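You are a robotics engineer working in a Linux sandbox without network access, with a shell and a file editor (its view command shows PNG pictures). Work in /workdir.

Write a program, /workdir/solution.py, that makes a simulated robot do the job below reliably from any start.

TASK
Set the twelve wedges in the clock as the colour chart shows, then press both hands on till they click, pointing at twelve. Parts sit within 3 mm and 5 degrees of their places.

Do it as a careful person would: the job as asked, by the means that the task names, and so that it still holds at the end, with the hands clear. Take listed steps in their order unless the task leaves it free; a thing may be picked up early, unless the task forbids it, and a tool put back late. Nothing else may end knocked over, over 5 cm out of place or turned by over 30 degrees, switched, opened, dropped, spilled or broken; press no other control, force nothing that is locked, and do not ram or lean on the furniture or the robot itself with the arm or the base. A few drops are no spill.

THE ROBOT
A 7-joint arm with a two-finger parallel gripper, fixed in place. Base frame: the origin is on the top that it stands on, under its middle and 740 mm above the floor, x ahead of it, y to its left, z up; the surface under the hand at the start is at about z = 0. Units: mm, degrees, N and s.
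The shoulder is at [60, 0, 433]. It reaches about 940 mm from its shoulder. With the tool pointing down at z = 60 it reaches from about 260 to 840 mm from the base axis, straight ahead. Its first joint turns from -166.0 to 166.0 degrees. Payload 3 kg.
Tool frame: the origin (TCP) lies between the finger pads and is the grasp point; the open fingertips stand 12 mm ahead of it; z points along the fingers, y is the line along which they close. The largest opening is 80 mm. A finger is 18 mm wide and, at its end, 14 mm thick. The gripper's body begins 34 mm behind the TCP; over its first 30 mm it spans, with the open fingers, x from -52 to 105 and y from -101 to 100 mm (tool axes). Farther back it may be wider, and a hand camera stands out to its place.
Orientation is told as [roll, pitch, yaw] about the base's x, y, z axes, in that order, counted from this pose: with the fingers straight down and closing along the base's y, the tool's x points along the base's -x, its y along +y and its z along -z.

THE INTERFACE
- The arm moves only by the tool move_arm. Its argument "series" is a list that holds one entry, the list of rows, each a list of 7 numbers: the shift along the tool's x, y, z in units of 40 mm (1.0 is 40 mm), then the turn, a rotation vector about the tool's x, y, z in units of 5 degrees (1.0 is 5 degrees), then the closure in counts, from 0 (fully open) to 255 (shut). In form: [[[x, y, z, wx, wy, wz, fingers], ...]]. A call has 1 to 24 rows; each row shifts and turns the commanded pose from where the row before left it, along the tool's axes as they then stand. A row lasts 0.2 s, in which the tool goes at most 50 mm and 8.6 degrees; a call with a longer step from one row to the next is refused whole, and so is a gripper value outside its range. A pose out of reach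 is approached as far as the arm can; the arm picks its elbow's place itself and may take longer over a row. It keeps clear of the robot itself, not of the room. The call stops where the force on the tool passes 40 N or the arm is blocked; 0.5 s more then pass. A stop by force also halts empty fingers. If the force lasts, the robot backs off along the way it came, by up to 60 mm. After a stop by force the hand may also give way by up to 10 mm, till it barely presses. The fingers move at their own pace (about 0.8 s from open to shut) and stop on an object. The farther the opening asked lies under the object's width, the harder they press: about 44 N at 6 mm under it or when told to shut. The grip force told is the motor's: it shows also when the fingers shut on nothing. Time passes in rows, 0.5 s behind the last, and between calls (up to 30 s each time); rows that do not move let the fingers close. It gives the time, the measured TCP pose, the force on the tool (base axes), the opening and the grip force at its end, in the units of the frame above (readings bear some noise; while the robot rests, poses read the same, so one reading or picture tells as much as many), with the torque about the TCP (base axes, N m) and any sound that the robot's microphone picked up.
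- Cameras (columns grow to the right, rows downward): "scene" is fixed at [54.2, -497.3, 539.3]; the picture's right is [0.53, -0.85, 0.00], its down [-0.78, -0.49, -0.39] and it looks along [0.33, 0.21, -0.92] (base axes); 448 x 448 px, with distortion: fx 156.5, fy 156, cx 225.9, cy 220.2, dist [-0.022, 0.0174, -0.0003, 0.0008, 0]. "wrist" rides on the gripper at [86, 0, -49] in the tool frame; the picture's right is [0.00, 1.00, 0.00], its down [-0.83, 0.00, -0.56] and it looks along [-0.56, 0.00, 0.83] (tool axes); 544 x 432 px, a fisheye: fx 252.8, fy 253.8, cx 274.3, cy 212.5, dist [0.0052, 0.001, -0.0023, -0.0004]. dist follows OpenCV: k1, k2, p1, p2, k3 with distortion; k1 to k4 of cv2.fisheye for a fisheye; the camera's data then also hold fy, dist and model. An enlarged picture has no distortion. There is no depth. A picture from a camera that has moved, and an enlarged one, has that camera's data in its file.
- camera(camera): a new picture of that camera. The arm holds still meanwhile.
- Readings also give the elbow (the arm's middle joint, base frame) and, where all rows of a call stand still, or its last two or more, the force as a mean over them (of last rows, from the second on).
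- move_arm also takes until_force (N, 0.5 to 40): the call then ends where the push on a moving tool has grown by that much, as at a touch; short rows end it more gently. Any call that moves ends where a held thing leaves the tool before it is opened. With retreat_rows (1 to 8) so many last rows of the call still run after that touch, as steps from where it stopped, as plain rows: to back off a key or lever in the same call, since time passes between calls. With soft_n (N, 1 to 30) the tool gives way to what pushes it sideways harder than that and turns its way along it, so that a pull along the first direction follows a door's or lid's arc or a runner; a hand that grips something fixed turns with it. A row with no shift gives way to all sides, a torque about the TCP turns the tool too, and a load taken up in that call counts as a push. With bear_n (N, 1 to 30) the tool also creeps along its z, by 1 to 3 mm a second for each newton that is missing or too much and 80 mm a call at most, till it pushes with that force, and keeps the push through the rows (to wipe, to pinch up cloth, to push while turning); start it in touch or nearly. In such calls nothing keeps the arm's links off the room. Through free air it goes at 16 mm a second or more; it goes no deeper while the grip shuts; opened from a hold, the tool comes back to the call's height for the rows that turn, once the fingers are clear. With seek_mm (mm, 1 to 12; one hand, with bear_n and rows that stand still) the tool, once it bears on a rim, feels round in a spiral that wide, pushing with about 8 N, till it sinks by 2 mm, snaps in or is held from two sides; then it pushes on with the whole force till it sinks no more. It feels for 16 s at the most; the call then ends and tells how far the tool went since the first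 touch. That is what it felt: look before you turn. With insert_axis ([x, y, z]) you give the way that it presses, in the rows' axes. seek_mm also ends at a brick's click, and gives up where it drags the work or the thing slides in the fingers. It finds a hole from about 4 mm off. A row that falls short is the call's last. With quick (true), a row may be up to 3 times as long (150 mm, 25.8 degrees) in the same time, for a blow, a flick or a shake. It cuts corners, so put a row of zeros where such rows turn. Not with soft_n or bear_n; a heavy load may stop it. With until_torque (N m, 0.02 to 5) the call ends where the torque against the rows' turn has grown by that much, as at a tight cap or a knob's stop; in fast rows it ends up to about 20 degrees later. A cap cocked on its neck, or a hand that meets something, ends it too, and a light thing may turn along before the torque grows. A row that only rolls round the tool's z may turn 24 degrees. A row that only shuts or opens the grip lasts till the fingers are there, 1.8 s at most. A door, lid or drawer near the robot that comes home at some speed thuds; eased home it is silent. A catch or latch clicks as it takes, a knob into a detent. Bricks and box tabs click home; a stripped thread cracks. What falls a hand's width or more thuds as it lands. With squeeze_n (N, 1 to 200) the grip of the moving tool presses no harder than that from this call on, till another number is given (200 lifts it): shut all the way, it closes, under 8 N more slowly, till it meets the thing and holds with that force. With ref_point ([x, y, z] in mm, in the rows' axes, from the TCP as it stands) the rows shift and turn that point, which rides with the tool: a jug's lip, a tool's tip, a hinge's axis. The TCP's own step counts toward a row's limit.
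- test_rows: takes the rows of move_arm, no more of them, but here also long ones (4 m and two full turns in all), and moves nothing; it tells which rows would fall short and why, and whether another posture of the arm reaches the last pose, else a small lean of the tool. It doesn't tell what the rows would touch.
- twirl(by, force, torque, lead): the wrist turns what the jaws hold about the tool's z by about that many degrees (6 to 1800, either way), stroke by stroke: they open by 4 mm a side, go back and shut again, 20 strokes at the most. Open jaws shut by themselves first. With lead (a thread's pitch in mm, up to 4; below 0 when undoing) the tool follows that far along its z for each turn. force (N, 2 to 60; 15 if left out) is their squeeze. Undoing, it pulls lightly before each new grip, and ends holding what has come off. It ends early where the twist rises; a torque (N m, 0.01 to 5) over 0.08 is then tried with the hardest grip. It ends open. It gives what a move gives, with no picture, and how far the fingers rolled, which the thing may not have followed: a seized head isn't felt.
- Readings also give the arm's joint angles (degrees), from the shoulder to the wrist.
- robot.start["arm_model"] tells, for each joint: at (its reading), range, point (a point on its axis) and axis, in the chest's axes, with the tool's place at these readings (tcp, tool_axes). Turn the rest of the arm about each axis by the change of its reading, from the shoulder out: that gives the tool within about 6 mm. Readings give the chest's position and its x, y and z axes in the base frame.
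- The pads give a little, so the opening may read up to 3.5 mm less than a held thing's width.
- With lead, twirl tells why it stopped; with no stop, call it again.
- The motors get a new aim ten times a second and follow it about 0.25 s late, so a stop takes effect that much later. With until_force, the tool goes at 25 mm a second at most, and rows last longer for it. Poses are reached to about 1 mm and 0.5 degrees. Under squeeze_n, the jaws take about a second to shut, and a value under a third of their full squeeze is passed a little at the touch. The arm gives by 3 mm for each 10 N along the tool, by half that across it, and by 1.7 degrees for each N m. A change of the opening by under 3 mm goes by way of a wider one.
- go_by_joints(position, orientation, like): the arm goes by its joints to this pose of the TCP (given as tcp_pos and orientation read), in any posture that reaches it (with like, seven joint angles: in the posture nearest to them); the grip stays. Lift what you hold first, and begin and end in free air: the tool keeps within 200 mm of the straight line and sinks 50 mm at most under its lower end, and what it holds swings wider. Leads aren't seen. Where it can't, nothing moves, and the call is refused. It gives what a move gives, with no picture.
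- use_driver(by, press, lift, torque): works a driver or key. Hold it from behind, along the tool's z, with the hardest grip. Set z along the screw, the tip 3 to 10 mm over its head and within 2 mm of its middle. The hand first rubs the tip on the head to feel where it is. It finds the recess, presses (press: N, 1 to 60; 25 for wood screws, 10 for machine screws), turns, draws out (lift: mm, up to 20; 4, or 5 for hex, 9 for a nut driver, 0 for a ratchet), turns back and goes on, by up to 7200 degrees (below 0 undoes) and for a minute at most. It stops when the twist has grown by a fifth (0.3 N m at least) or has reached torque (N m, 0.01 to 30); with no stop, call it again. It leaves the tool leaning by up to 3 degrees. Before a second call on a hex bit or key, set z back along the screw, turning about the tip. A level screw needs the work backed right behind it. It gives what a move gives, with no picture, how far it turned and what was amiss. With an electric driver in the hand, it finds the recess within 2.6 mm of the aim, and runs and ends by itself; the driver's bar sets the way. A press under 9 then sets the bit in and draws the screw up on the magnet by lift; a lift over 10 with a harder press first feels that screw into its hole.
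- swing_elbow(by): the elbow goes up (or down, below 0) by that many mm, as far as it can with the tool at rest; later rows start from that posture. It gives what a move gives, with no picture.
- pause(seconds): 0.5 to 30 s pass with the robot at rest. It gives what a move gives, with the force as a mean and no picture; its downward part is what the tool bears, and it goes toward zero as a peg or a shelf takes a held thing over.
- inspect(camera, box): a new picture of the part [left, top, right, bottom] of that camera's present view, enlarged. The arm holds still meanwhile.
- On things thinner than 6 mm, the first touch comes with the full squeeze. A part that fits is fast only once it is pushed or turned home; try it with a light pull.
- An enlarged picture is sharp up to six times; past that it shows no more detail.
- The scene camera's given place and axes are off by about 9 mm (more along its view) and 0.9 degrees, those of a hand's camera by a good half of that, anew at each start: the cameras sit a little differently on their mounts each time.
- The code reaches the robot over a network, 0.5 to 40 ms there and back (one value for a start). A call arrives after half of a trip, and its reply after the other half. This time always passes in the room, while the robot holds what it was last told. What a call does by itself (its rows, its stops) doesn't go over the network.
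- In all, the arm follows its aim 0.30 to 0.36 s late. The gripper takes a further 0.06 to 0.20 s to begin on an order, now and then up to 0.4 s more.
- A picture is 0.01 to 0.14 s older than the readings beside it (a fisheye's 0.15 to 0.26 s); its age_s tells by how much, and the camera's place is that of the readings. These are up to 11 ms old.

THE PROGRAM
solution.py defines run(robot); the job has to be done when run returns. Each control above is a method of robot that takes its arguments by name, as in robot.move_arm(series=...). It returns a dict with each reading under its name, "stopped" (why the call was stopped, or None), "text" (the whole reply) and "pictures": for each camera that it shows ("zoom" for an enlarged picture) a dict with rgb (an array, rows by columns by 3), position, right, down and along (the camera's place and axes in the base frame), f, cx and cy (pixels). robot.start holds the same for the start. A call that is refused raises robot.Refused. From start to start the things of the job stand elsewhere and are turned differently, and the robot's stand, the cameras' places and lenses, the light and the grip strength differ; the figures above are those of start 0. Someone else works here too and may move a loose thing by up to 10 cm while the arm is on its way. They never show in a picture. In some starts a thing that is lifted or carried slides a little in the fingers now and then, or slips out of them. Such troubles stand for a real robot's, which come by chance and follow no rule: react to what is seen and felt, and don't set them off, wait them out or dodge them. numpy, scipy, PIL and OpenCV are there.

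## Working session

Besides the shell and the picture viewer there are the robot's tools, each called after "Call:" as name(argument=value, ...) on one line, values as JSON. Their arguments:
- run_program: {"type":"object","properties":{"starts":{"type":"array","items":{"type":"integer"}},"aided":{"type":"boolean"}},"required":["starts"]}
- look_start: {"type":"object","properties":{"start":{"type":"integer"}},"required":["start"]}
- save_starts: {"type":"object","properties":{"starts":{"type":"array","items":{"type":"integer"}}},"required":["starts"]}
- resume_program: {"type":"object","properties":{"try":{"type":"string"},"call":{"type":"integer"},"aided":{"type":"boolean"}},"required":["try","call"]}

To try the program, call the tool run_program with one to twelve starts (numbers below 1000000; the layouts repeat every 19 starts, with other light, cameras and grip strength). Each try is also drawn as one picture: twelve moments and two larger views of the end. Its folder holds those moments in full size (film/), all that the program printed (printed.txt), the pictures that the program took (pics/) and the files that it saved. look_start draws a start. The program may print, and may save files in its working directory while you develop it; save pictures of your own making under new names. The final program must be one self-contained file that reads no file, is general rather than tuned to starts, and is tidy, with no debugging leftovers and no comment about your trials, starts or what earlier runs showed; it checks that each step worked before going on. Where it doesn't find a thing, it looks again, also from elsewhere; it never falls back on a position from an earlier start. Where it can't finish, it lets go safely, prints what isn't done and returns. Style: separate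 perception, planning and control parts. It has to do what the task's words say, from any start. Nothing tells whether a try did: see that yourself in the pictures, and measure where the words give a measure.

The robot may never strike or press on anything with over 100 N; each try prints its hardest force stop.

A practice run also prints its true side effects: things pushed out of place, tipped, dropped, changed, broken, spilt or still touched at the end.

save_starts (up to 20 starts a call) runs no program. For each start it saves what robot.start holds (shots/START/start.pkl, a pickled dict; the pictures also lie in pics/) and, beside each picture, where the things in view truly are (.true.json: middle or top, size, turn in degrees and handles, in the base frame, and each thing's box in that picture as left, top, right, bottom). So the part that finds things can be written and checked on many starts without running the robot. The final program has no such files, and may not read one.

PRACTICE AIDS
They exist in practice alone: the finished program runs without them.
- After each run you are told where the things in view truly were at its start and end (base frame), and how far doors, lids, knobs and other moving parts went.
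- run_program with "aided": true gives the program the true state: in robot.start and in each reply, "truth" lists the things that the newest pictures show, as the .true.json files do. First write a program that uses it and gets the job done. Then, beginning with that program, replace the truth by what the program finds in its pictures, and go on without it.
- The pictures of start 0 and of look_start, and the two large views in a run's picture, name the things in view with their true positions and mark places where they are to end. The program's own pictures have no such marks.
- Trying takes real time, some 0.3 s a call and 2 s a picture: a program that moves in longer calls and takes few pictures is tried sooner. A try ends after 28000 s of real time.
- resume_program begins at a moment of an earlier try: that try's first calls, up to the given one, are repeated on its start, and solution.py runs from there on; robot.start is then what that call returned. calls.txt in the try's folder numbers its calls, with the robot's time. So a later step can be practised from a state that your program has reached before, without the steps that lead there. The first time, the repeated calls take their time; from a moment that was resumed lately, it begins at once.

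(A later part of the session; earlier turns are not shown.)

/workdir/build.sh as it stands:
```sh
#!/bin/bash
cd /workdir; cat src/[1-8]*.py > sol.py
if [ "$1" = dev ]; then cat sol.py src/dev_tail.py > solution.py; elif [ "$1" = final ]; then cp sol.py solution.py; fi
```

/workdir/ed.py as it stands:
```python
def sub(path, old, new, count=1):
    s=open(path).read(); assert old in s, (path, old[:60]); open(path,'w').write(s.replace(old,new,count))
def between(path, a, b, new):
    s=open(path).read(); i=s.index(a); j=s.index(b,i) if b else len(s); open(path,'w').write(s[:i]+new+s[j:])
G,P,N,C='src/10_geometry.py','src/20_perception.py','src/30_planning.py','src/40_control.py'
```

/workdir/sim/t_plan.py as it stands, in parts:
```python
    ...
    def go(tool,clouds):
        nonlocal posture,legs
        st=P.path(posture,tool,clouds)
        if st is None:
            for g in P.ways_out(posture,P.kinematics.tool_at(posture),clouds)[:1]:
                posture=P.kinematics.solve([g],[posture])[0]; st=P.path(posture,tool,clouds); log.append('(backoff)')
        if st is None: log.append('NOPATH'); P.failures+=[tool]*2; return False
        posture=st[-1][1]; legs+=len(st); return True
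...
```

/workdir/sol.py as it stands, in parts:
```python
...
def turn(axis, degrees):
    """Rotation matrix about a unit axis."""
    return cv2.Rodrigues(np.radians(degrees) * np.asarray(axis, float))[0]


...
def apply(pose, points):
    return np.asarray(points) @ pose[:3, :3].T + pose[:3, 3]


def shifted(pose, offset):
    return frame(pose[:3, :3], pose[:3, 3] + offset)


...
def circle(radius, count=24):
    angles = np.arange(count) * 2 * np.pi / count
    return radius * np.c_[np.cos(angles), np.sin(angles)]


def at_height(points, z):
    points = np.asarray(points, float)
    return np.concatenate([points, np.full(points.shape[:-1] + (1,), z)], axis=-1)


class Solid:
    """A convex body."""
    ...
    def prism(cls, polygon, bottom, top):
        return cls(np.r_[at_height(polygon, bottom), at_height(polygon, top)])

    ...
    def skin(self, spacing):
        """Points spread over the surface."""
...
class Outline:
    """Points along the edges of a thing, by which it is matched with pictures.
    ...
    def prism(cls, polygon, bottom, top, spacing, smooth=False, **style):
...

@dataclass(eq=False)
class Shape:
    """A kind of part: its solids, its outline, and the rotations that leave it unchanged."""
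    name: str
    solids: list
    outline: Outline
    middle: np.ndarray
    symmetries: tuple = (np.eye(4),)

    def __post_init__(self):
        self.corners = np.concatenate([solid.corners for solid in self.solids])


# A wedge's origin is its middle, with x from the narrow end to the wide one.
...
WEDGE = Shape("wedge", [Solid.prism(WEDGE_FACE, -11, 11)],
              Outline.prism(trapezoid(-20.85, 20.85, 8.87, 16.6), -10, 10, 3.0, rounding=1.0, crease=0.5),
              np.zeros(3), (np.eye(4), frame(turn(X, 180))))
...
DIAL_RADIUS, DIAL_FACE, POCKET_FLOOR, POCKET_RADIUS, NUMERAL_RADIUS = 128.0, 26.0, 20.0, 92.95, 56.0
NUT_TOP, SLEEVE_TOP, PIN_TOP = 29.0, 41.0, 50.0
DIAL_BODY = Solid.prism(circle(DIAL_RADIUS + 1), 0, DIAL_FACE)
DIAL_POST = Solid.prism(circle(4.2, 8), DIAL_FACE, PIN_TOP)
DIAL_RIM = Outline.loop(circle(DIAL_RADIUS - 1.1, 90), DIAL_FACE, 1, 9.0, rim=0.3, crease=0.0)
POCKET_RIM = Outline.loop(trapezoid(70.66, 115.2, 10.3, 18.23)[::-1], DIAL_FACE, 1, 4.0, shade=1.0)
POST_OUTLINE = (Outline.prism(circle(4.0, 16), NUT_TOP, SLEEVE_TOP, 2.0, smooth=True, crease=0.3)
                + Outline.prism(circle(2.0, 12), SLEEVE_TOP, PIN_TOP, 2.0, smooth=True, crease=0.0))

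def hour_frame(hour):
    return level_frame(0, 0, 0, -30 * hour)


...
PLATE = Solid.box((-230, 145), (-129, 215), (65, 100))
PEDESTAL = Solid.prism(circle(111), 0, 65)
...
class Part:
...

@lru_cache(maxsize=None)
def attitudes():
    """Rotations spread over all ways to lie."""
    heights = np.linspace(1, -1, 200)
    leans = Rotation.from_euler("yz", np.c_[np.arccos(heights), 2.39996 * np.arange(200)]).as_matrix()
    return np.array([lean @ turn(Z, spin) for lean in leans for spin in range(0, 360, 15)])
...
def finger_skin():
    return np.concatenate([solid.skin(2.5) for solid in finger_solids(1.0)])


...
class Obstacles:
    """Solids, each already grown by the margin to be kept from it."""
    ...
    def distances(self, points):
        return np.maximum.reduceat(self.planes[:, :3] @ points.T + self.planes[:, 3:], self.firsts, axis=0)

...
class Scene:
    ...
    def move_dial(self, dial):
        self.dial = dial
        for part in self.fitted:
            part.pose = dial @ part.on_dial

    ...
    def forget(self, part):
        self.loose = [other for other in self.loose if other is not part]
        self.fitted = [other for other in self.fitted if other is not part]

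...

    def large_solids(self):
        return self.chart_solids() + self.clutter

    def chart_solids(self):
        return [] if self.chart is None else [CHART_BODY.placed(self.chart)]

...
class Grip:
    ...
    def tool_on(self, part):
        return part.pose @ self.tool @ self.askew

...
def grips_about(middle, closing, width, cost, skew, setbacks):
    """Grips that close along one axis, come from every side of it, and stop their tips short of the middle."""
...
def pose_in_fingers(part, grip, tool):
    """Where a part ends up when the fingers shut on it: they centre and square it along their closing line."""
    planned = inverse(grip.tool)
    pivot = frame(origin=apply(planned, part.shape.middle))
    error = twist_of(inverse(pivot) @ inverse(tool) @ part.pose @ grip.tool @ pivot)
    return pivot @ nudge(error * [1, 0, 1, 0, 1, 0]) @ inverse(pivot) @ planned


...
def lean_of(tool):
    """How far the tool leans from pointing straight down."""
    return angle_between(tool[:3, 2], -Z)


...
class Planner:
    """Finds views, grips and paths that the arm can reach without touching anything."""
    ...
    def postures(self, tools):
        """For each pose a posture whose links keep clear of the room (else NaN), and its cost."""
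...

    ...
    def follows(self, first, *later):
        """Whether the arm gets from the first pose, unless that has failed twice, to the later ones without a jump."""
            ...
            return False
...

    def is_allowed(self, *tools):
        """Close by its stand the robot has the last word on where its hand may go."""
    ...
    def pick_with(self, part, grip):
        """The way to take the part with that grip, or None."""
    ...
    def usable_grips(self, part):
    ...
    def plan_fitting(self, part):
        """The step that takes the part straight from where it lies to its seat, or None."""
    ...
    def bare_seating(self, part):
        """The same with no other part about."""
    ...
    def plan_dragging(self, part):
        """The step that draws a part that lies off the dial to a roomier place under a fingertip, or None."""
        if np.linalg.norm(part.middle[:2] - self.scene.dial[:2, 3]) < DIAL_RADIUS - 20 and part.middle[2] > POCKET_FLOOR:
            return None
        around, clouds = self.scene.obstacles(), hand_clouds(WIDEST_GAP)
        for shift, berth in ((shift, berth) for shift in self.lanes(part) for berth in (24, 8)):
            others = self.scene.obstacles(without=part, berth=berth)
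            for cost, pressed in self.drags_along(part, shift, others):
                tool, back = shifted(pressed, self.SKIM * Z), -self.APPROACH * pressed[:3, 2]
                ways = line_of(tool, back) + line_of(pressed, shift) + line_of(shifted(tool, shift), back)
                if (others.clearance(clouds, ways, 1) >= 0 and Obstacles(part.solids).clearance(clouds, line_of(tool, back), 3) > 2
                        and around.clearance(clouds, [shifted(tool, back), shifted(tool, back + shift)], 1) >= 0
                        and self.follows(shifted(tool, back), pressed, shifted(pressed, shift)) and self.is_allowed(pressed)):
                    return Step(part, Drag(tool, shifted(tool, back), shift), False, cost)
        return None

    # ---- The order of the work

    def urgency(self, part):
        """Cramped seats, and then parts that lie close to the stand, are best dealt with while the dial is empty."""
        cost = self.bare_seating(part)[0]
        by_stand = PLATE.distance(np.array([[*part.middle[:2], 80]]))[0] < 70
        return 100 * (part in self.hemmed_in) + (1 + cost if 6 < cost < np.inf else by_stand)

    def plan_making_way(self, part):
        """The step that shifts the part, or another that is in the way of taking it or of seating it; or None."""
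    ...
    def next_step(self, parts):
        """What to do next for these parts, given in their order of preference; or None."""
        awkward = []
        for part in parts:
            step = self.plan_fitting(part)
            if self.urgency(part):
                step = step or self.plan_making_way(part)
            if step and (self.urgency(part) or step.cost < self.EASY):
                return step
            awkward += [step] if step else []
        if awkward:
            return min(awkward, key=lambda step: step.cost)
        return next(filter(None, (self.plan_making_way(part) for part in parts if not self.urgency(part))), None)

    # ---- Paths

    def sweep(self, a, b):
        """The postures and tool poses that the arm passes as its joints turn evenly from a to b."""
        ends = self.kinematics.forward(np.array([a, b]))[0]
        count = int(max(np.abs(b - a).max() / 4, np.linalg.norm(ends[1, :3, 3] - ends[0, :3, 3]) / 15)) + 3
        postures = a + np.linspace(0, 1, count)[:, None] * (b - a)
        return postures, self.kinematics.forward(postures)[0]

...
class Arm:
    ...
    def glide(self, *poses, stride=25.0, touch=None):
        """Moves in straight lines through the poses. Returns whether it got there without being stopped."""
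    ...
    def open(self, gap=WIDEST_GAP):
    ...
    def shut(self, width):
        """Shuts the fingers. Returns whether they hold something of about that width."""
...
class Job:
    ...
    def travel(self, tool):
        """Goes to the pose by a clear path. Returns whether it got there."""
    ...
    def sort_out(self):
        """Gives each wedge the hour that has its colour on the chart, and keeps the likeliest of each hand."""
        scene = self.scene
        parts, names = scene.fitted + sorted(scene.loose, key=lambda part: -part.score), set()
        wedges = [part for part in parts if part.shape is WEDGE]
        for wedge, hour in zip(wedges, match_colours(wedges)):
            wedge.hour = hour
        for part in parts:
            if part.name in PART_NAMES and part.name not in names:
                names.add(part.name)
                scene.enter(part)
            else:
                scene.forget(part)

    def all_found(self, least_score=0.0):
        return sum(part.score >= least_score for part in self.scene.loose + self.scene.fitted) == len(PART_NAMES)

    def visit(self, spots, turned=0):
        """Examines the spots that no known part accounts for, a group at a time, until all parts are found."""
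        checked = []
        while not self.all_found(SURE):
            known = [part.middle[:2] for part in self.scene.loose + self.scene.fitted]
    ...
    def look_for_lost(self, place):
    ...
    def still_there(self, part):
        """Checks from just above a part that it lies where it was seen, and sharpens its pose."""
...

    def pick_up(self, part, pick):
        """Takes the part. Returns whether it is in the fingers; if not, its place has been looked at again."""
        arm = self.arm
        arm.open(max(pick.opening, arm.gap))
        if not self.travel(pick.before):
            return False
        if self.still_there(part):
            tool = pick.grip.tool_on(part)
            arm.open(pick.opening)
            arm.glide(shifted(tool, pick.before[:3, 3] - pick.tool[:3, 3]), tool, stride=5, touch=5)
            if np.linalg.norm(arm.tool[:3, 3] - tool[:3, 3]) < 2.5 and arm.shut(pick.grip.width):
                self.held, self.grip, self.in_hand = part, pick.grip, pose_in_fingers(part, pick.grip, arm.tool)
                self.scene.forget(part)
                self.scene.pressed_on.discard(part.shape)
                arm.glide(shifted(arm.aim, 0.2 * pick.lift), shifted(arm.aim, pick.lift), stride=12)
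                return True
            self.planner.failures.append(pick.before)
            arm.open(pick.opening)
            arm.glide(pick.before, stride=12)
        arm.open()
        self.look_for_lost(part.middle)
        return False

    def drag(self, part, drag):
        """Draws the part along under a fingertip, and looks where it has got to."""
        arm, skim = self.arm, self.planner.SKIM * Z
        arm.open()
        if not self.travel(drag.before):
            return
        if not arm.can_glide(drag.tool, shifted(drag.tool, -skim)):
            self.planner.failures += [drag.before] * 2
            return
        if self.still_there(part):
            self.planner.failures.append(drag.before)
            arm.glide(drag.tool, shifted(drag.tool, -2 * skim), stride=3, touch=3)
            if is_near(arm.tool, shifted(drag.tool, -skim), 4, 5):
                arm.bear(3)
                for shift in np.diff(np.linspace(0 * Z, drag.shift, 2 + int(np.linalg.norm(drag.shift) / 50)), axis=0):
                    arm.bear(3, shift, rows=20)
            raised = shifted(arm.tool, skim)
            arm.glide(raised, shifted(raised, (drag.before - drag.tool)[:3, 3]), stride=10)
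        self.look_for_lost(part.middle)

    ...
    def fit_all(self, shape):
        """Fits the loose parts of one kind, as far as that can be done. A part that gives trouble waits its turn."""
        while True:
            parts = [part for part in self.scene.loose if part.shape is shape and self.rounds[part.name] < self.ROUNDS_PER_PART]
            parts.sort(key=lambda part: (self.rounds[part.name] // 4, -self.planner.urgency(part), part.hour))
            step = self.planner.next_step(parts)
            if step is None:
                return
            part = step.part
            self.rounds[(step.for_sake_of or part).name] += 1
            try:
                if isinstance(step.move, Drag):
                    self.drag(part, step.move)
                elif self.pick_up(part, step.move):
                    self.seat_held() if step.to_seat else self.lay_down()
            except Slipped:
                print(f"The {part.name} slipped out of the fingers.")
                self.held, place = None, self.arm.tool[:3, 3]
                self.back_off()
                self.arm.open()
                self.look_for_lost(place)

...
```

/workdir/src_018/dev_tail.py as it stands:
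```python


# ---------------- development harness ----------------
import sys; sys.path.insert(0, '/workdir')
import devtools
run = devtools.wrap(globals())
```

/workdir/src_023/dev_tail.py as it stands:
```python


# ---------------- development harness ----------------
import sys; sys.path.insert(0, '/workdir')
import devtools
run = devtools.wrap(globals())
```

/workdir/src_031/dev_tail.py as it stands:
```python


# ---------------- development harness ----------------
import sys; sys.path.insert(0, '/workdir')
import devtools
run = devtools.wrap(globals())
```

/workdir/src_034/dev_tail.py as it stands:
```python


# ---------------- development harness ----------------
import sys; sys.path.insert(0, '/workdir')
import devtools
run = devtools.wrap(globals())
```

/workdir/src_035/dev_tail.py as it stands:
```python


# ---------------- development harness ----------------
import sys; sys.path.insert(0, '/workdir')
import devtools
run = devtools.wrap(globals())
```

```bash
cd /workdir && cat > e19.py <<'E'
from ed import *
sub(G,'''

def hour_frame(hour):''','''POST = Shape("dial", [DIAL_POST], POST_OUTLINE, (NUT_TOP + SLEEVE_TOP) / 2 * Z)


def hour_frame(hour):''')
sub(N,'''    def large_solids(self):''','''    def is_on_dial(self, part):
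        return np.linalg.norm(part.middle[:2] - self.dial[:2, 3]) < DIAL_RADIUS - 10 and part.middle[2] > POCKET_FLOOR

    def large_solids(self):''')
sub(N,'''        if np.linalg.norm(part.middle[:2] - self.scene.dial[:2, 3]) < DIAL_RADIUS - 20 and part.middle[2] > POCKET_FLOOR:
''','''        if self.scene.is_on_dial(part):
''')
sub(N,'''@lru_cache(maxsize=None)
def grips_for(shape):
    """A hand is held by its hub; a wedge by its ends, else by its top and bottom or by its slanting sides."""
    if shape is not WEDGE:
''','''def post_grips():
    """Grips on the sleeve of the dial's post that keep above its nut."""
    for angle in range(0, 180, 15):
        for grip in grips_about(POST.middle, turn(Z, angle) @ Y, 2 * SLEEVE_RADIUS, 0, 1.0, (-4, -1)):
            if apply(grip.tool, finger_skin())[:, 2].min() > NUT_TOP + 0.9:
                yield grip


@lru_cache(maxsize=None)
def grips_for(shape):
    """A hand is held by its hub; a wedge by its ends, else by its top and bottom or by its slanting sides."""
    if shape is POST:
        return list(post_grips())
    if shape is not WEDGE:
''')
sub(G,"NUT_TOP, SLEEVE_TOP, PIN_TOP = 29.0, 41.0, 50.0","NUT_TOP, SLEEVE_TOP, PIN_TOP, SLEEVE_RADIUS = 29.0, 41.0, 50.0, 4.0")
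sub(G,"DIAL_POST = Solid.prism(circle(4.2, 8)","DIAL_POST = Solid.prism(circle(SLEEVE_RADIUS + 0.2, 8)")
sub(G,"(Outline.prism(circle(4.0, 16), NUT_TOP","(Outline.prism(circle(SLEEVE_RADIUS, 16), NUT_TOP")
sub(N,'''@dataclass
class Step:
    """A part to drag or to pick, and whether it goes to its seat or is only shifted to a freer spot."""
    part: Part
    move: Pick | Drag
''','''@dataclass
class Haul:
    """The hand takes the dial by its post, slides it along by `shift` and lets go."""
    pick: Pick
    shift: np.ndarray


@dataclass
class Step:
    """A part to move, and whether it goes to its seat or is only shifted to a freer spot."""
    part: Part
    move: Pick | Drag | Haul
''')
sub(N,'''    # ---- The order of the work
''','''    # ---- Sliding a dial that has been pushed into a corner

    def with_dial_moved(self, shift):
        """A planner for the room with the dial shifted, and the dial's post as a part to take."""
        scene, post = self.scene, Part(POST, shifted(self.scene.dial, shift))
        loose, fitted = ([replace(part, pose=shifted(part.pose, shift * scene.is_on_dial(part))) for part in parts]
                         for parts in (scene.loose, scene.fitted))
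        planner = Planner(self.kinematics, replace(scene, dial=post.pose, loose=loose + [post], fitted=fitted), self.can_reach)
        planner.failures = self.failures
        return planner, post

    def dial_shifts(self):
        """For each length, the level shift that gives the dial the most room and pushes it against nothing."""
        scene, middle = self.scene, self.scene.dial[:3, 3]
        beside = [solid for part in scene.loose if not scene.is_on_dial(part) for solid in part.solids]
        low = Obstacles([PEDESTAL] + scene.boards + scene.large_solids() + beside)
        tall = np.concatenate([solid.skin(20.0) for solid in [PLATE] + scene.chart_solids()])
        rim = middle + np.concatenate([at_height(circle(DIAL_RADIUS, 120), z) for z in (3, 12, 22)])

        def room(shift):
            return min(np.linalg.norm((tall - middle - shift)[:, :2], axis=1).min(), DIAL_RADIUS + 35)

        least, headings, most = np.minimum(low.distances(rim).min(axis=1), 3) - 1, at_height(circle(1, 72), 0), room(0)
        for length in range(10, 101, 10):
            headings = [way for way in headings if (low.distances(rim + length * way).min(axis=1) > least).all()]
            shift = max((length * way for way in headings), key=room, default=0 * Z)
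            if room(shift) > most + 2:
                most = room(shift)
                yield shift

    def plan_hauling(self, wedges):
        """The step that slides the dial a little farther than it takes for these wedges' pockets to be in reach, or None."""
        shifts = list(self.dial_shifts()) if wedges else []
        too_short = itertools.takewhile(
            lambda shift: not all(self.with_dial_moved(shift)[0].bare_seating(wedge)[1] for wedge in wedges), shifts)
        for shift in shifts[:len(list(too_short)) + 2][-1:]:
            (before, post), (after, moved) = self.with_dial_moved(0 * Z), self.with_dial_moved(shift)
            grips = before.usable_grips(post)
            tools = [grip.tool_on(post) for grip in grips]
            costs = self.postures(tools)[1] + [grip.cost + 0.4 * lean_of(tool) for grip, tool in zip(grips, tools)]
            for index in np.argsort(costs)[:np.isfinite(costs).sum()]:
                pick = before.pick_with(post, grips[index])
                if (pick and after.pick_with(moved, pick.grip) and self.follows(pick.tool, shifted(pick.tool, shift))
                        and self.is_allowed(pick.tool)):
                    return Step(post, Haul(pick, shift), False, costs[index], for_sake_of=wedges[0])
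        return None

    # ---- The order of the work
''')
between(N,'''        awkward = []
        for part in parts:''','''    # ---- Paths''','''        wedges = [part for part in parts if part.shape is WEDGE]
        step, awkward = self.plan_hauling([wedge for wedge in wedges if not self.bare_seating(wedge)[1]]), []
        if step:
            return step
        for part in parts:
            step = self.plan_fitting(part)
            if self.urgency(part):
                step = step or self.plan_making_way(part)
            if step and (self.urgency(part) or step.cost < self.EASY):
                return step
            awkward += [step] if step else []
        if awkward:
            return min(awkward, key=lambda step: step.cost)
        step = next(filter(None, (self.plan_making_way(part) for part in parts if not self.urgency(part))), None)
        return step or self.plan_hauling([wedge for wedge in wedges if self.bare_seating(wedge)[0] > self.EASY])

''')
between(C,'    def pick_up(self, part, pick):','    def drag(self, part, drag):','''    def grasp(self, part, pick):
        """Shuts the fingers on the part. Returns whether they hold it; if not, its place has been looked at again."""
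        arm = self.arm
        arm.open(max(pick.opening, arm.gap))
        if not self.travel(pick.before):
            return False
        if self.still_there(part):
            tool = pick.grip.tool_on(part)
            arm.open(pick.opening)
            arm.glide(shifted(tool, pick.before[:3, 3] - pick.tool[:3, 3]), tool, stride=5, touch=5)
            if np.linalg.norm(arm.tool[:3, 3] - tool[:3, 3]) < 2.5 and arm.shut(pick.grip.width):
                return True
            self.planner.failures.append(pick.before)
            arm.open(pick.opening)
            arm.glide(pick.before, stride=12)
        arm.open()
        self.look_for_lost(part.middle)
        return False

    def pick_up(self, part, pick):
        """Takes the part and lifts it. Returns whether it is in the fingers."""
        arm = self.arm
        if not self.grasp(part, pick):
            return False
        self.held, self.grip, self.in_hand = part, pick.grip, pose_in_fingers(part, pick.grip, arm.tool)
        self.scene.forget(part)
        self.scene.pressed_on.discard(part.shape)
        arm.glide(shifted(arm.aim, 0.2 * pick.lift), shifted(arm.aim, pick.lift), stride=12)
        return True

    def haul(self, post, haul):
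        """Slides the dial along by its post, gently, and measures where it has got to."""
        arm, scene, pick = self.arm, self.scene, haul.pick
        if not self.grasp(post, pick):
            return
        start = arm.tool
        arm.glide(shifted(arm.aim, haul.shift), stride=3, touch=15)
        arm.open(pick.opening)
        scene.move_dial(shifted(scene.dial, (arm.tool - start)[:3, 3] * [1, 1, 0]))
        arm.glide(shifted(arm.aim, (pick.before - pick.tool)[:3, 3]), stride=10)
        arm.open()
        self.look_for_lost(scene.dial[:3, 3])

''')
sub(C,'''                    self.drag(part, step.move)
''','''                    self.drag(part, step.move)
                elif isinstance(step.move, Haul):
                    self.haul(part, step.move)
''')
E
python e19.py && ./build.sh; cat t_plan.py t_sim.py; cat v/rp.log
```

```text
from t_survey import *
import os
def scene_of(layout):
    run=('020' if layout<10 else '021')+f'_start{19+layout}'
    f=f'v/truth_{run}.pkl'
    if not os.path.exists(f): pickle.dump(truth_of(run),open(f,'wb'))
    T=pickle.load(open(f,'rb')); d,s,P=state(run)
    for h in HOURS:
        t=T[COL[h]+' wedge']; p=min((p for p in s.loose if p.shape is WEDGE),key=lambda p:np.linalg.norm(p.middle-t['centre'])); p.hour=h
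        if np.linalg.norm(p.middle-t['centre'])>4: p.pose=level_frame(*t['centre'],t['yaw']+90)
    if layout==12:
        p=[p for p in s.loose if p.shape is MINUTE_HAND][0]; p.pose=level_frame(*p.pose[:2,3],8,yaw_of(p.pose))
    return d,s,P
def simulate(d,s,P,verbose=False,disturb=None,until=None):
    posture=d['posture']; rounds=Counter(); log=[]; n=0; t0=time.process_time(); legs=0
    def go(tool,clouds):
        nonlocal posture,legs
        st=P.path(posture,tool,clouds)
        if st is None:
            for g in P.ways_out(posture,P.kinematics.tool_at(posture),clouds)[:1]:
                posture=P.kinematics.solve([g],[posture])[0]; st=P.path(posture,tool,clouds); log.append('(backoff)')
        if st is None: log.append('NOPATH'); P.failures+=[tool]*2; return False
        posture=st[-1][1]; legs+=len(st); return True
    def slide(*tools):
        nonlocal posture
        for t in tools:
            q=P.kinematics.solve([t],[posture])[0]
            if np.isnan(q).any(): log.append('NOSLIDE')
            else: posture=q
    for shape in (WEDGE,HOUR_HAND,MINUTE_HAND):
        while True:
            if until and until(): return True,log,time.process_time()-t0
            parts=[p for p in s.loose if p.shape is shape and rounds[p.name]<10]
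            if not parts: break
            parts.sort(key=lambda p:(rounds[p.name]//4,-P.urgency(p),p.hour))
            t1=time.process_time(); step=P.next_step(parts); n+=1
            if step is None or n>40: return False,log+['STUCK '+','.join(p.name for p in parts)],time.process_time()-t0
            p,pick=step.part,step.move; rounds[(step.for_sake_of or p).name]+=1; nm=str(p.hour) if p.shape is WEDGE else p.name[0]
            if disturb: disturb(s,P,p,posture)
            if not go(pick.before,hand_clouds(80)): continue
            if isinstance(pick,Drag):
                slide(pick.tool,shifted(pick.before,pick.shift)); p.pose=shifted(p.pose,pick.shift); log.append(f'drag{nm}[l{lean_of(pick.tool):.0f} {pick.shift[:2].round()}]'); continue
            slide(pick.tool,shifted(pick.tool,pick.lift)); ih=inverse(pick.grip.tool); s.forget(p); w=pick.grip.width; cl=hand_clouds(w,p.shape,ih); put=None
            if step.to_seat:
                goal=min((s.seat(p)@y for y in p.shape.symmetries),key=lambda g:lean_of(g@inverse(ih)))
                put=P.put_at(p,goal,ih,w,leeway=1.2)
                if put and go(put.above,cl):
                    slide(put.tool,put.above); p.pose=upright_form(p.shape,goal); s.enter(p)
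                    kind='' if p.shape is not WEDGE or w>43 else 't' if w==22 else 's'
                    log.append(nm+kind+(f'[{step.cost:.0f} {lean_of(pick.tool):.0f}>{lean_of(put.tool):.0f}]' if step.cost>28 or verbose else '')); continue
                log.append('NOSEAT')
            for _ in range(4):
                put=P.plan_laying(p,ih,w,pick.tool[:3,3])
                if put and go(put.above,cl): break
            else: return False,log+['NOLAY '+nm],time.process_time()-t0
            slide(put.tool,put.above); tilt=levelled(p.shape,put.tool@ih)[1]; p.pose=upright_form(p.shape,settled_on(p.shape,put.tool@ih)); s.enter(p)
            log.append(f'shift{nm}[{step.cost:.0f} w{w:.0f} l{lean_of(pick.tool):.0f} t{tilt:.0f} up{p.pose[2,2]:.1f}]')
    return len(s.fitted)==14,log,time.process_time()-t0
if __name__=='__main__':
    for l in sys.argv[1:]:
        ok,log,t=simulate(*scene_of(int(l))); print(l,ok,'%.0fs'%t,' '.join(log),flush=True)
def load_bad(path):
    d,s=pickle.load(open(path,'rb')); shapes={x.name:x for x in (WEDGE,HOUR_HAND,MINUTE_HAND)}
    for p in s.loose+s.fitted: p.shape=shapes[p.shape.name]
    return d,s,Planner(Kinematics(d['start']),s,oracle)
"""python t_sim.py part|dial K LAYOUT..: random moves by the other person, offline"""
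from t_plan import *
import copy
def clone(s):
    return replace(s,loose=[replace(p) for p in s.loose],fitted=[replace(p) for p in s.fitted])
def states(l):
    f=f'v/states{l}.pkl'
    d,s,P=scene_of(l); out=[]
    ok,log,t=simulate(d,s,P,disturb=lambda s,P,p,q:out.append((clone(s),p.name,q)))
    print(l,ok,'%.0fs'%t,' '.join(log),flush=True); return d,P.kinematics,out
def moved_part(s,p,rng):
    for _ in range(30):
        a=rng.uniform(0,2*np.pi); v=rng.uniform(50,100)*np.array([np.cos(a),np.sin(a),0]); m=p.middle+v
        flat=level_frame(0,0,0,yaw_of(p.pose)+rng.normal(0,12)); z=s.floor_at(m)
        pose=shifted(flat,np.r_[m[:2],z+(11 if p.shape is WEDGE else 0)]); body=apply(pose,part_skin(p.shape))
        O=Obstacles([PEDESTAL]+s.large_solids()+s.dial_solids()+s.part_solids(without=p))
        if min(O.distances(body-k*v).min() for k in (0,.25,.5,.75))<1: continue
        if s.boards and Obstacles(s.boards).distances(body+.2*Z).min()<0: continue
        if Solid.prism(s.table,-99,99).distance(body).max()>-10 or np.hypot(*m[:2])<150: continue
        return pose
def moved_dial(s,rng):
    for _ in range(60):
        a=rng.uniform(0,2*np.pi); v=rng.uniform(50,100)*np.array([np.cos(a),np.sin(a),0]); dial=shifted(s.dial,v)
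        body=apply(dial,at_height(circle(128,60),5)); O=Obstacles([PEDESTAL]+s.large_solids()+s.boards+[x for p in s.loose for x in p.solids])
        if O.distances(body).min()>-2 and Solid.prism(s.table,-99,99).distance(body).max()<0: return dial
if __name__=='__main__':
  kind,K=sys.argv[1],int(sys.argv[2])
  for l in map(int,sys.argv[3:]):
    d,kin,S=states(l); rng=np.random.default_rng(l); tot=bad=0
    for i,(s0,name,q) in enumerate(S):
        for k in range(K if kind=='part' else K*(i%3==0)):
            s=clone(s0); P=Planner(kin,s,oracle); p=[x for x in s.loose+s.fitted if x.name==name][0]
            if kind=='part':
                pose=moved_part(s,p,rng)
                if pose is None or p in s.fitted: continue
                p.pose=pose; tot+=1; what=f'{name} at {p.middle.round()}'
                if P.plan_fitting(p): continue
            else:
                dial=moved_dial(s,rng)
                if dial is None: continue
                what=f'dial {s.dial[:2,3].round()}->{dial[:2,3].round()}'; s.move_dial(dial); tot+=1
            keep=clone(s); ok,log,t=simulate(dict(d,posture=q),s,P)
            if not ok: bad+=1; pickle.dump((dict(d,posture=q),keep),open(f'v/bad_{kind}_{l}_{i}_{k}.pkl','wb'))
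            if not ok or any('drag' in x or 'NO' in x for x in log): print('  ',l,i,k,what,ok,'%.0fs'%t,' '.join(log)[:300],flush=True)
    print('== layout',l,'bad',bad,'of',tot,flush=True)
```

```bash
cd /workdir && ls && wc -l src/*.py && cat build.sh && cat dev.json && cat v/rp.log; ls v/*.pkl | head -50; ps aux | grep python | head
```

```text
__pycache__
build.sh
dev.json
devlib.py
devtools.py
e1.py
e10.py
e11.py
e12.py
e13.py
e14.py
e15.py
e16.py
e17.py
e18.py
e19.py
e2.py
e3.py
e4.py
e5.py
e6.py
e7.py
e8.py
e9.py
ed.py
fitdial.py
fitdial2.py
mont.py
montage.py
pics
runs
shots
sim
sol.py
solution.py
solution_034.py
src
src_018
src_023
src_031
src_034
src_035
start0
t_a.py
t_b.py
t_c.py
t_cal.py
t_calls.py
t_col.py
t_col2.py
t_col3.py
t_col4.py
t_col5.py
t_col6.py
t_col7.py
t_common.py
t_det.py
t_dial.py
t_fin.py
t_hands.py
t_hb.py
t_held.py
t_map.py
t_moves.py
t_parts.py
t_pics.py
t_plan.py
t_plot.py
t_pockets.py
t_replay.py
t_resume.py
t_roll.py
t_scr.py
t_sim.py
t_snap.py
t_state.py
t_survey.py
t_why.py
t_why2.py
t_why3.py
t_x.py
t_y.py
tri.py
tv.py
v
x_drag.py
x_pop.py
x_probe.py
x_turn.py
   291 src/10_geometry.py
   761 src/20_perception.py
   859 src/30_planning.py
   684 src/40_control.py
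     6 src/dev_tail.py
  2601 total
#!/bin/bash
cd /workdir; cat src/[1-8]*.py > sol.py
if [ "$1" = dev ]; then cat sol.py src/dev_tail.py > solution.py; elif [ "$1" = final ]; then cp sol.py solution.py; fi
{}
v/bad_dial_12_12_0.pkl
v/bad_dial_12_12_1.pkl
v/bad_dial_12_6_0.pkl
v/bad_dial_12_6_1.pkl
v/bad_dial_12_9_1.pkl
v/bad_dial_14_0_0.pkl
v/bad_dial_14_0_1.pkl
v/bad_dial_14_12_0.pkl
v/bad_dial_14_3_0.pkl
v/bad_dial_14_3_1.pkl
v/bad_dial_14_6_1.pkl
v/bad_dial_14_9_0.pkl
v/bad_dial_14_9_1.pkl
v/bad_dial_16_0_0.pkl
v/bad_dial_1_0_0.pkl
v/bad_dial_5_0_0.pkl
v/bad_dial_5_0_1.pkl
v/bad_dial_5_3_0.pkl
v/bad_part_12_3_3.pkl
v/bad_part_1_1_1.pkl
v/bad_part_5_2_1.pkl
v/colours.pkl
v/dialfit.pkl
v/hb.pkl
v/held.pkl
v/hover_023_start39.pkl
v/hover_023_start40.pkl
v/hover_023_start42.pkl
v/hover_023_start43.pkl
v/hover_023_start45.pkl
v/hover_023_start46.pkl
v/hover_023_start47.pkl
v/hover_023_start48.pkl
v/hover_023_start49.pkl
v/hover_023_start50.pkl
v/hover_023_start52.pkl
v/hover_023_start55.pkl
v/hover_031_start61.pkl
v/hover_031_start63.pkl
v/hover_031_start72.pkl
v/loose14.pkl
v/mounts.pkl
v/parts.pkl
v/state_018_start14_451.pkl
v/state_018_start17_110.pkl
v/state_018_start2_119.pkl
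v/stuck.pkl
v/stuck12.pkl
v/stuck14.pkl
v/stuck5.pkl
agent     9037  0.0  0.0   4320  2652 ?        S    02:04   0:00 grep python
```

```bash
cd /workdir && cat src/10_geometry.py
```

```text
"""Sets the twelve wedges of the clock as the colour chart shows and presses both hands on.

The file has four parts: geometry (frames, solids, the shapes of the things), perception
(pictures to poses and colours), planning (postures, clearances, grips, paths) and control
(the arm's moves and the job itself). Lengths are in mm, angles in degrees, poses are 4 x 4.
"""
import contextlib
import itertools
import re
from collections import Counter
from dataclasses import dataclass, field, replace
from functools import cached_property, lru_cache

import cv2
import numpy as np
from scipy import ndimage
from scipy.optimize import linear_sum_assignment, minimize
from scipy.spatial import ConvexHull
from scipy.spatial.transform import Rotation

# ======================================================================================
# Geometry
# ======================================================================================

X, Y, Z = np.eye(3)


def unit(vectors):
    return vectors / (np.linalg.norm(vectors, axis=-1, keepdims=True) + 1e-12)


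def dot(a, b):
    return np.einsum("...i,...i->...", a, b)


def turn(axis, degrees):
    """Rotation matrix about a unit axis."""
    return cv2.Rodrigues(np.radians(degrees) * np.asarray(axis, float))[0]


def rotation_vector(matrix):
    return Rotation.from_matrix(matrix).as_rotvec(degrees=True)


def angle_between(a, b):
    return float(np.degrees(np.arccos(np.clip(dot(unit(a), unit(b)), -1, 1))))


def frame(rotation=np.eye(3), origin=(0, 0, 0)):
    pose = np.eye(4)
    pose[:3, :3], pose[:3, 3] = rotation, origin
    return pose


def level_frame(x, y, z, yaw):
    return frame(turn(Z, yaw), (x, y, z))


def inverse(pose):
    return frame(pose[:3, :3].T, -pose[:3, :3].T @ pose[:3, 3])


def apply(pose, points):
    return np.asarray(points) @ pose[:3, :3].T + pose[:3, 3]


def shifted(pose, offset):
    return frame(pose[:3, :3], pose[:3, 3] + offset)


def nudge(twist):
    """The small pose made of a shift (mm) and a rotation vector (radians)."""
    return frame(cv2.Rodrigues(np.array(twist[3:], float))[0], twist[:3])


def twist_of(pose):
    return np.r_[pose[:3, 3], np.radians(rotation_vector(pose[:3, :3]))]


def blend(a, b, share):
    """The pose that lies the given share of the way from a to b."""
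    return a @ nudge(share * twist_of(inverse(a) @ b))


def is_near(a, b, distance, degrees):
    error = inverse(a) @ b
    return np.linalg.norm(error[:3, 3]) < distance and np.linalg.norm(rotation_vector(error[:3, :3])) < degrees


def circle(radius, count=24):
    angles = np.arange(count) * 2 * np.pi / count
    return radius * np.c_[np.cos(angles), np.sin(angles)]


def at_height(points, z):
    points = np.asarray(points, float)
    return np.concatenate([points, np.full(points.shape[:-1] + (1,), z)], axis=-1)


class Solid:
    """A convex body."""

    def __init__(self, corners, planes=None):
        self.corners = np.asarray(corners, float)
        if planes is None:
            planes = np.unique(ConvexHull(self.corners).equations.round(5), axis=0)
        self.planes = planes

    @classmethod
    def box(cls, xs, ys, zs):
        return cls(list(itertools.product(xs, ys, zs)))

    @classmethod
    def prism(cls, polygon, bottom, top):
        return cls(np.r_[at_height(polygon, bottom), at_height(polygon, top)])

    def placed(self, pose):
        normals = self.planes[:, :3] @ pose[:3, :3].T
        planes = np.c_[normals, self.planes[:, 3] - normals @ pose[:3, 3]]
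        return Solid(apply(pose, self.corners), planes)

    def grown(self, by):
        return Solid(self.corners, self.planes - [0, 0, 0, by])

    def distance(self, points):
        """A lower bound of each point's distance; below zero inside."""
        return (self.planes[:, :3] @ points.T + self.planes[:, 3:]).max(axis=0)

    def hides(self, eye, points):
        """For each point, whether the body lies between it and the eye."""
        height = self.planes[:, :3] @ eye + self.planes[:, 3]
        rate = self.planes[:, :3] @ (points - eye).T
        rate[np.abs(rate) < 1e-9] = 1e-9
        crossing = -height[:, None] / rate
        enter = np.where(rate < 0, crossing, 0).max(axis=0)
        leave = np.where(rate > 0, crossing, 1).min(axis=0)
        return np.maximum(enter, 0) < np.minimum(leave, 1)

    def skin(self, spacing):
        """Points spread over the surface."""
        points = []
        for triangle in self.corners[ConvexHull(self.corners).simplices]:
            longest = np.linalg.norm(triangle - np.roll(triangle, 1, axis=0), axis=1).max()
            n = int(np.ceil(longest / spacing))
            shares = [(i, j, n - i - j) for i in range(n + 1) for j in range(n + 1 - i)]
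            points.append(np.array(shares) @ triangle / n)
        points = np.concatenate([self.corners] + points)
        on_edge = (np.abs(points @ self.planes[:, :3].T + self.planes[:, 3]) < 0.01).sum(axis=1)
        points = points[np.argsort(-on_edge, kind="stable")]
        return points[np.unique(np.round(points / spacing), axis=0, return_index=True)[1]]


class Outline:
    """Points along the edges of a thing, by which it is matched with pictures.

    Each point has its edge's direction, the normals of the two faces that meet there, the
    edge's rounding, a weight for where it bounds the thing in the picture (rim), one for where
    it runs across it (crease), and whether the picture is darker on its outer side (shade).
    """

    def __init__(self, table):
        self.table = np.asarray(table, float).reshape(-1, 16)
        self.points, self.along, self.first, self.second = np.split(self.table[:, :12], 4, axis=1)
        self.rounding, self.rim, self.crease, self.shade = self.table[:, 12:].T

    def __add__(self, other):
        return Outline(np.r_[self.table, other.table])

    def placed(self, pose, weight=1.0):
        axes = [v @ pose[:3, :3].T for v in (self.along, self.first, self.second)]
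        rest = self.table[:, 12:] * [1, weight, weight, 1]
        return Outline(np.hstack([apply(pose, self.points), *axes, rest]))

    @classmethod
    def line(cls, a, b, first, second, spacing, rounding=0.0, rim=1.0, crease=1.0, shade=0.0):
        count = max(1, round(np.linalg.norm(b - a) / spacing) - 1)
        return cls([[*(a + share * (b - a)), *unit(b - a), *first, *second, rounding, rim, crease, shade]
                    for share in np.arange(1, count + 1) / (count + 1)])

    @classmethod
    def loop(cls, polygon, z, face, spacing, **style):
        """The edges of a level face that looks up (face 1) or down (-1); corners go anticlockwise."""
        corners = at_height(polygon, z)
        return sum((cls.line(a, b, face * Z, unit(np.cross(b - a, Z)), spacing, **style)
                    for a, b in zip(corners, np.roll(corners, -1, axis=0))), cls([]))

    @classmethod
    def prism(cls, polygon, bottom, top, spacing, smooth=False, **style):
        edges = cls.loop(polygon, top, 1, spacing, **style) + cls.loop(polygon, bottom, -1, spacing, **style)
        sides = unit(np.cross(at_height(np.roll(polygon, -1, axis=0) - polygon, 0), Z))
        style = dict(style, crease=0.0) if smooth else style
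        for corner, before, after in zip(polygon, np.roll(sides, 1, axis=0), sides):
            edges += cls.line(np.r_[corner, bottom], np.r_[corner, top], before, after, spacing, **style)
        return edges


def trapezoid(near, far, near_half, far_half):
    return np.array([[near, -near_half], [far, -far_half], [far, far_half], [near, near_half]])


@dataclass(eq=False)
class Shape:
    """A kind of part: its solids, its outline, and the rotations that leave it unchanged."""
    name: str
    solids: list
    outline: Outline
    middle: np.ndarray
    symmetries: tuple = (np.eye(4),)

    def __post_init__(self):
        self.corners = np.concatenate([solid.corners for solid in self.solids])


# A wedge's origin is its middle, with x from the narrow end to the wide one.
WEDGE_LENGTH, WEDGE_HEIGHT, WEDGE_NARROW, WEDGE_WIDE = 43.7, 22.0, 19.4, 35.6
WEDGE_FACE = trapezoid(-WEDGE_LENGTH / 2, WEDGE_LENGTH / 2, WEDGE_NARROW / 2, WEDGE_WIDE / 2)
WEDGE = Shape("wedge", [Solid.prism(WEDGE_FACE, -11, 11)],
              Outline.prism(trapezoid(-20.85, 20.85, 8.87, 16.6), -10, 10, 3.0, rounding=1.0, crease=0.5),
              np.zeros(3), (np.eye(4), frame(turn(X, 180))))

# A clock hand's origin is the middle of its hub's underside, with x along the blade.
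HUB_RADIUS, HUB_HEIGHT, HUB_BEVEL, BLADE_HEIGHT = 9.0, 12.0, 0.4, 1.9


def clock_hand(name, shoulder, half_width, tip, top_ring):
    blade = np.array([[8.3, -3.0], [shoulder, -half_width], [tip, 0], [shoulder, half_width], [8.3, 3.0]])
    outline = (Outline.prism(circle(HUB_RADIUS - HUB_BEVEL), 0, HUB_HEIGHT, 2.0, smooth=True, crease=0.2)
               + Outline.loop(circle(top_ring, 16), HUB_HEIGHT, 1, 3.0, rim=0.2, crease=0.2)
               + Outline.prism(blade, 0, BLADE_HEIGHT, 2.0, crease=0.0))
    solids = [Solid.prism(circle(HUB_RADIUS, 12), 0, HUB_HEIGHT), Solid.prism(blade, 0, BLADE_HEIGHT)]
    return Shape(name, solids, outline, HUB_HEIGHT / 2 * Z)


HOUR_HAND = clock_hand("hour hand", 25.0, 6.25, 35.6, 4.2)
MINUTE_HAND = clock_hand("minute hand", 34.4, 4.0, 48.6, 7.0)

# The dial's origin is on the table under its post, with x towards twelve.
HOURS = range(1, 13)
DIAL_RADIUS, DIAL_FACE, POCKET_FLOOR, POCKET_RADIUS, NUMERAL_RADIUS = 128.0, 26.0, 20.0, 92.95, 56.0
NUT_TOP, SLEEVE_TOP, PIN_TOP, SLEEVE_RADIUS = 29.0, 41.0, 50.0, 4.0
DIAL_BODY = Solid.prism(circle(DIAL_RADIUS + 1), 0, DIAL_FACE)
DIAL_POST = Solid.prism(circle(SLEEVE_RADIUS + 0.2, 8), DIAL_FACE, PIN_TOP)
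DIAL_RIM = Outline.loop(circle(DIAL_RADIUS - 1.1, 90), DIAL_FACE, 1, 9.0, rim=0.3, crease=0.0)
POCKET_RIM = Outline.loop(trapezoid(70.66, 115.2, 10.3, 18.23)[::-1], DIAL_FACE, 1, 4.0, shade=1.0)
POST_OUTLINE = (Outline.prism(circle(SLEEVE_RADIUS, 16), NUT_TOP, SLEEVE_TOP, 2.0, smooth=True, crease=0.3)
                + Outline.prism(circle(2.0, 12), SLEEVE_TOP, PIN_TOP, 2.0, smooth=True, crease=0.0))
POST = Shape("dial", [DIAL_POST], POST_OUTLINE, (NUT_TOP + SLEEVE_TOP) / 2 * Z)


def hour_frame(hour):
    return level_frame(0, 0, 0, -30 * hour)


def pocket_seat(hour):
    """Where the wedge of that hour belongs, in the dial's frame."""
    return hour_frame(hour) @ frame(origin=(POCKET_RADIUS, 0, POCKET_FLOOR + WEDGE_HEIGHT / 2))


# The chart is a propped card. Its origin is on the table under its middle; its printed side faces -y.
CHART_BODY = Solid([[x, y, z] for x in (-210, 210) for y, z in ((-97, 0), (-97, 4), (53, 265), (60, 265), (97, 0))])
CHART_FACE = frame(turn(X, 60), (0, -20.5, 132.5))
CHART_DIAL = CHART_FACE @ level_frame(-69.5, -17.5, 0, 90)
CHART_OUTLINE = sum((Outline.loop(trapezoid(67, 110.5, 10.7, 17.7), 0, 1, 7.0).placed(CHART_DIAL @ hour_frame(hour))
                     for hour in HOURS), Outline.loop(trapezoid(-210, 210, 150, 150), 0, 1, 15.0).placed(CHART_FACE))

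BOARD_HEIGHT, CLUTTER_HEIGHT = 8.0, 65.0

# The robot's own stand, in the base frame, and its hand, in the tool frame.
PLATE = Solid.box((-230, 145), (-129, 215), (65, 100))
PEDESTAL = Solid.prism(circle(111), 0, 65)
COLUMN = Solid.prism(circle(74) + (60, 0), 100, 520)
POLE = Solid.prism(circle(30, 8) + (-185, 178), 100, 1200)
STAND = [PLATE, PEDESTAL, COLUMN, POLE]
DOWN = np.diag([-1.0, 1.0, -1.0])
LENS, LENS_AXIS = np.array([86.0, 0.0, -49.0]), unit(np.array([-0.56, 0.0, 0.83]))
WIDEST_GAP, FINGERTIP = 80.0, 12.0
PALM = Solid([[sx * x, sy * y, z] for sx in (-1, 1) for sy in (-1, 1)
              for x, y, z in ((18, 60, -34), (13, 101, -34), (31, 60, -75), (22, 102, -75), (31, 60, -100), (22, 102, -100))])
GRIPPER_BODY = [PALM, Solid.box((-52, 0), (-15, 15), (-90, -45)), Solid.box((0, 106), (-15, 15), (-85, -43)),
                Solid.prism(circle(45, 12), -215, -100), Solid.box((-30, 30), (-92, 102), (-135, -100)),
                Solid.box((-30, 30), (-70, 0), (-170, -135))]


def finger_solids(gap):
    solids = []
    for side in (-1, 1):
        def ring(half_width, thickness, z):
            return [[x, side * (gap / 2 + y), z] for x in (-half_width, half_width) for y in (0, thickness)]
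        solids += [Solid(ring(9, 14, FINGERTIP) + ring(9, 14, -6)),
                   Solid(ring(9, 14, -6) + ring(14, 21, -15) + ring(14, 26, -34))]
    return solids
```

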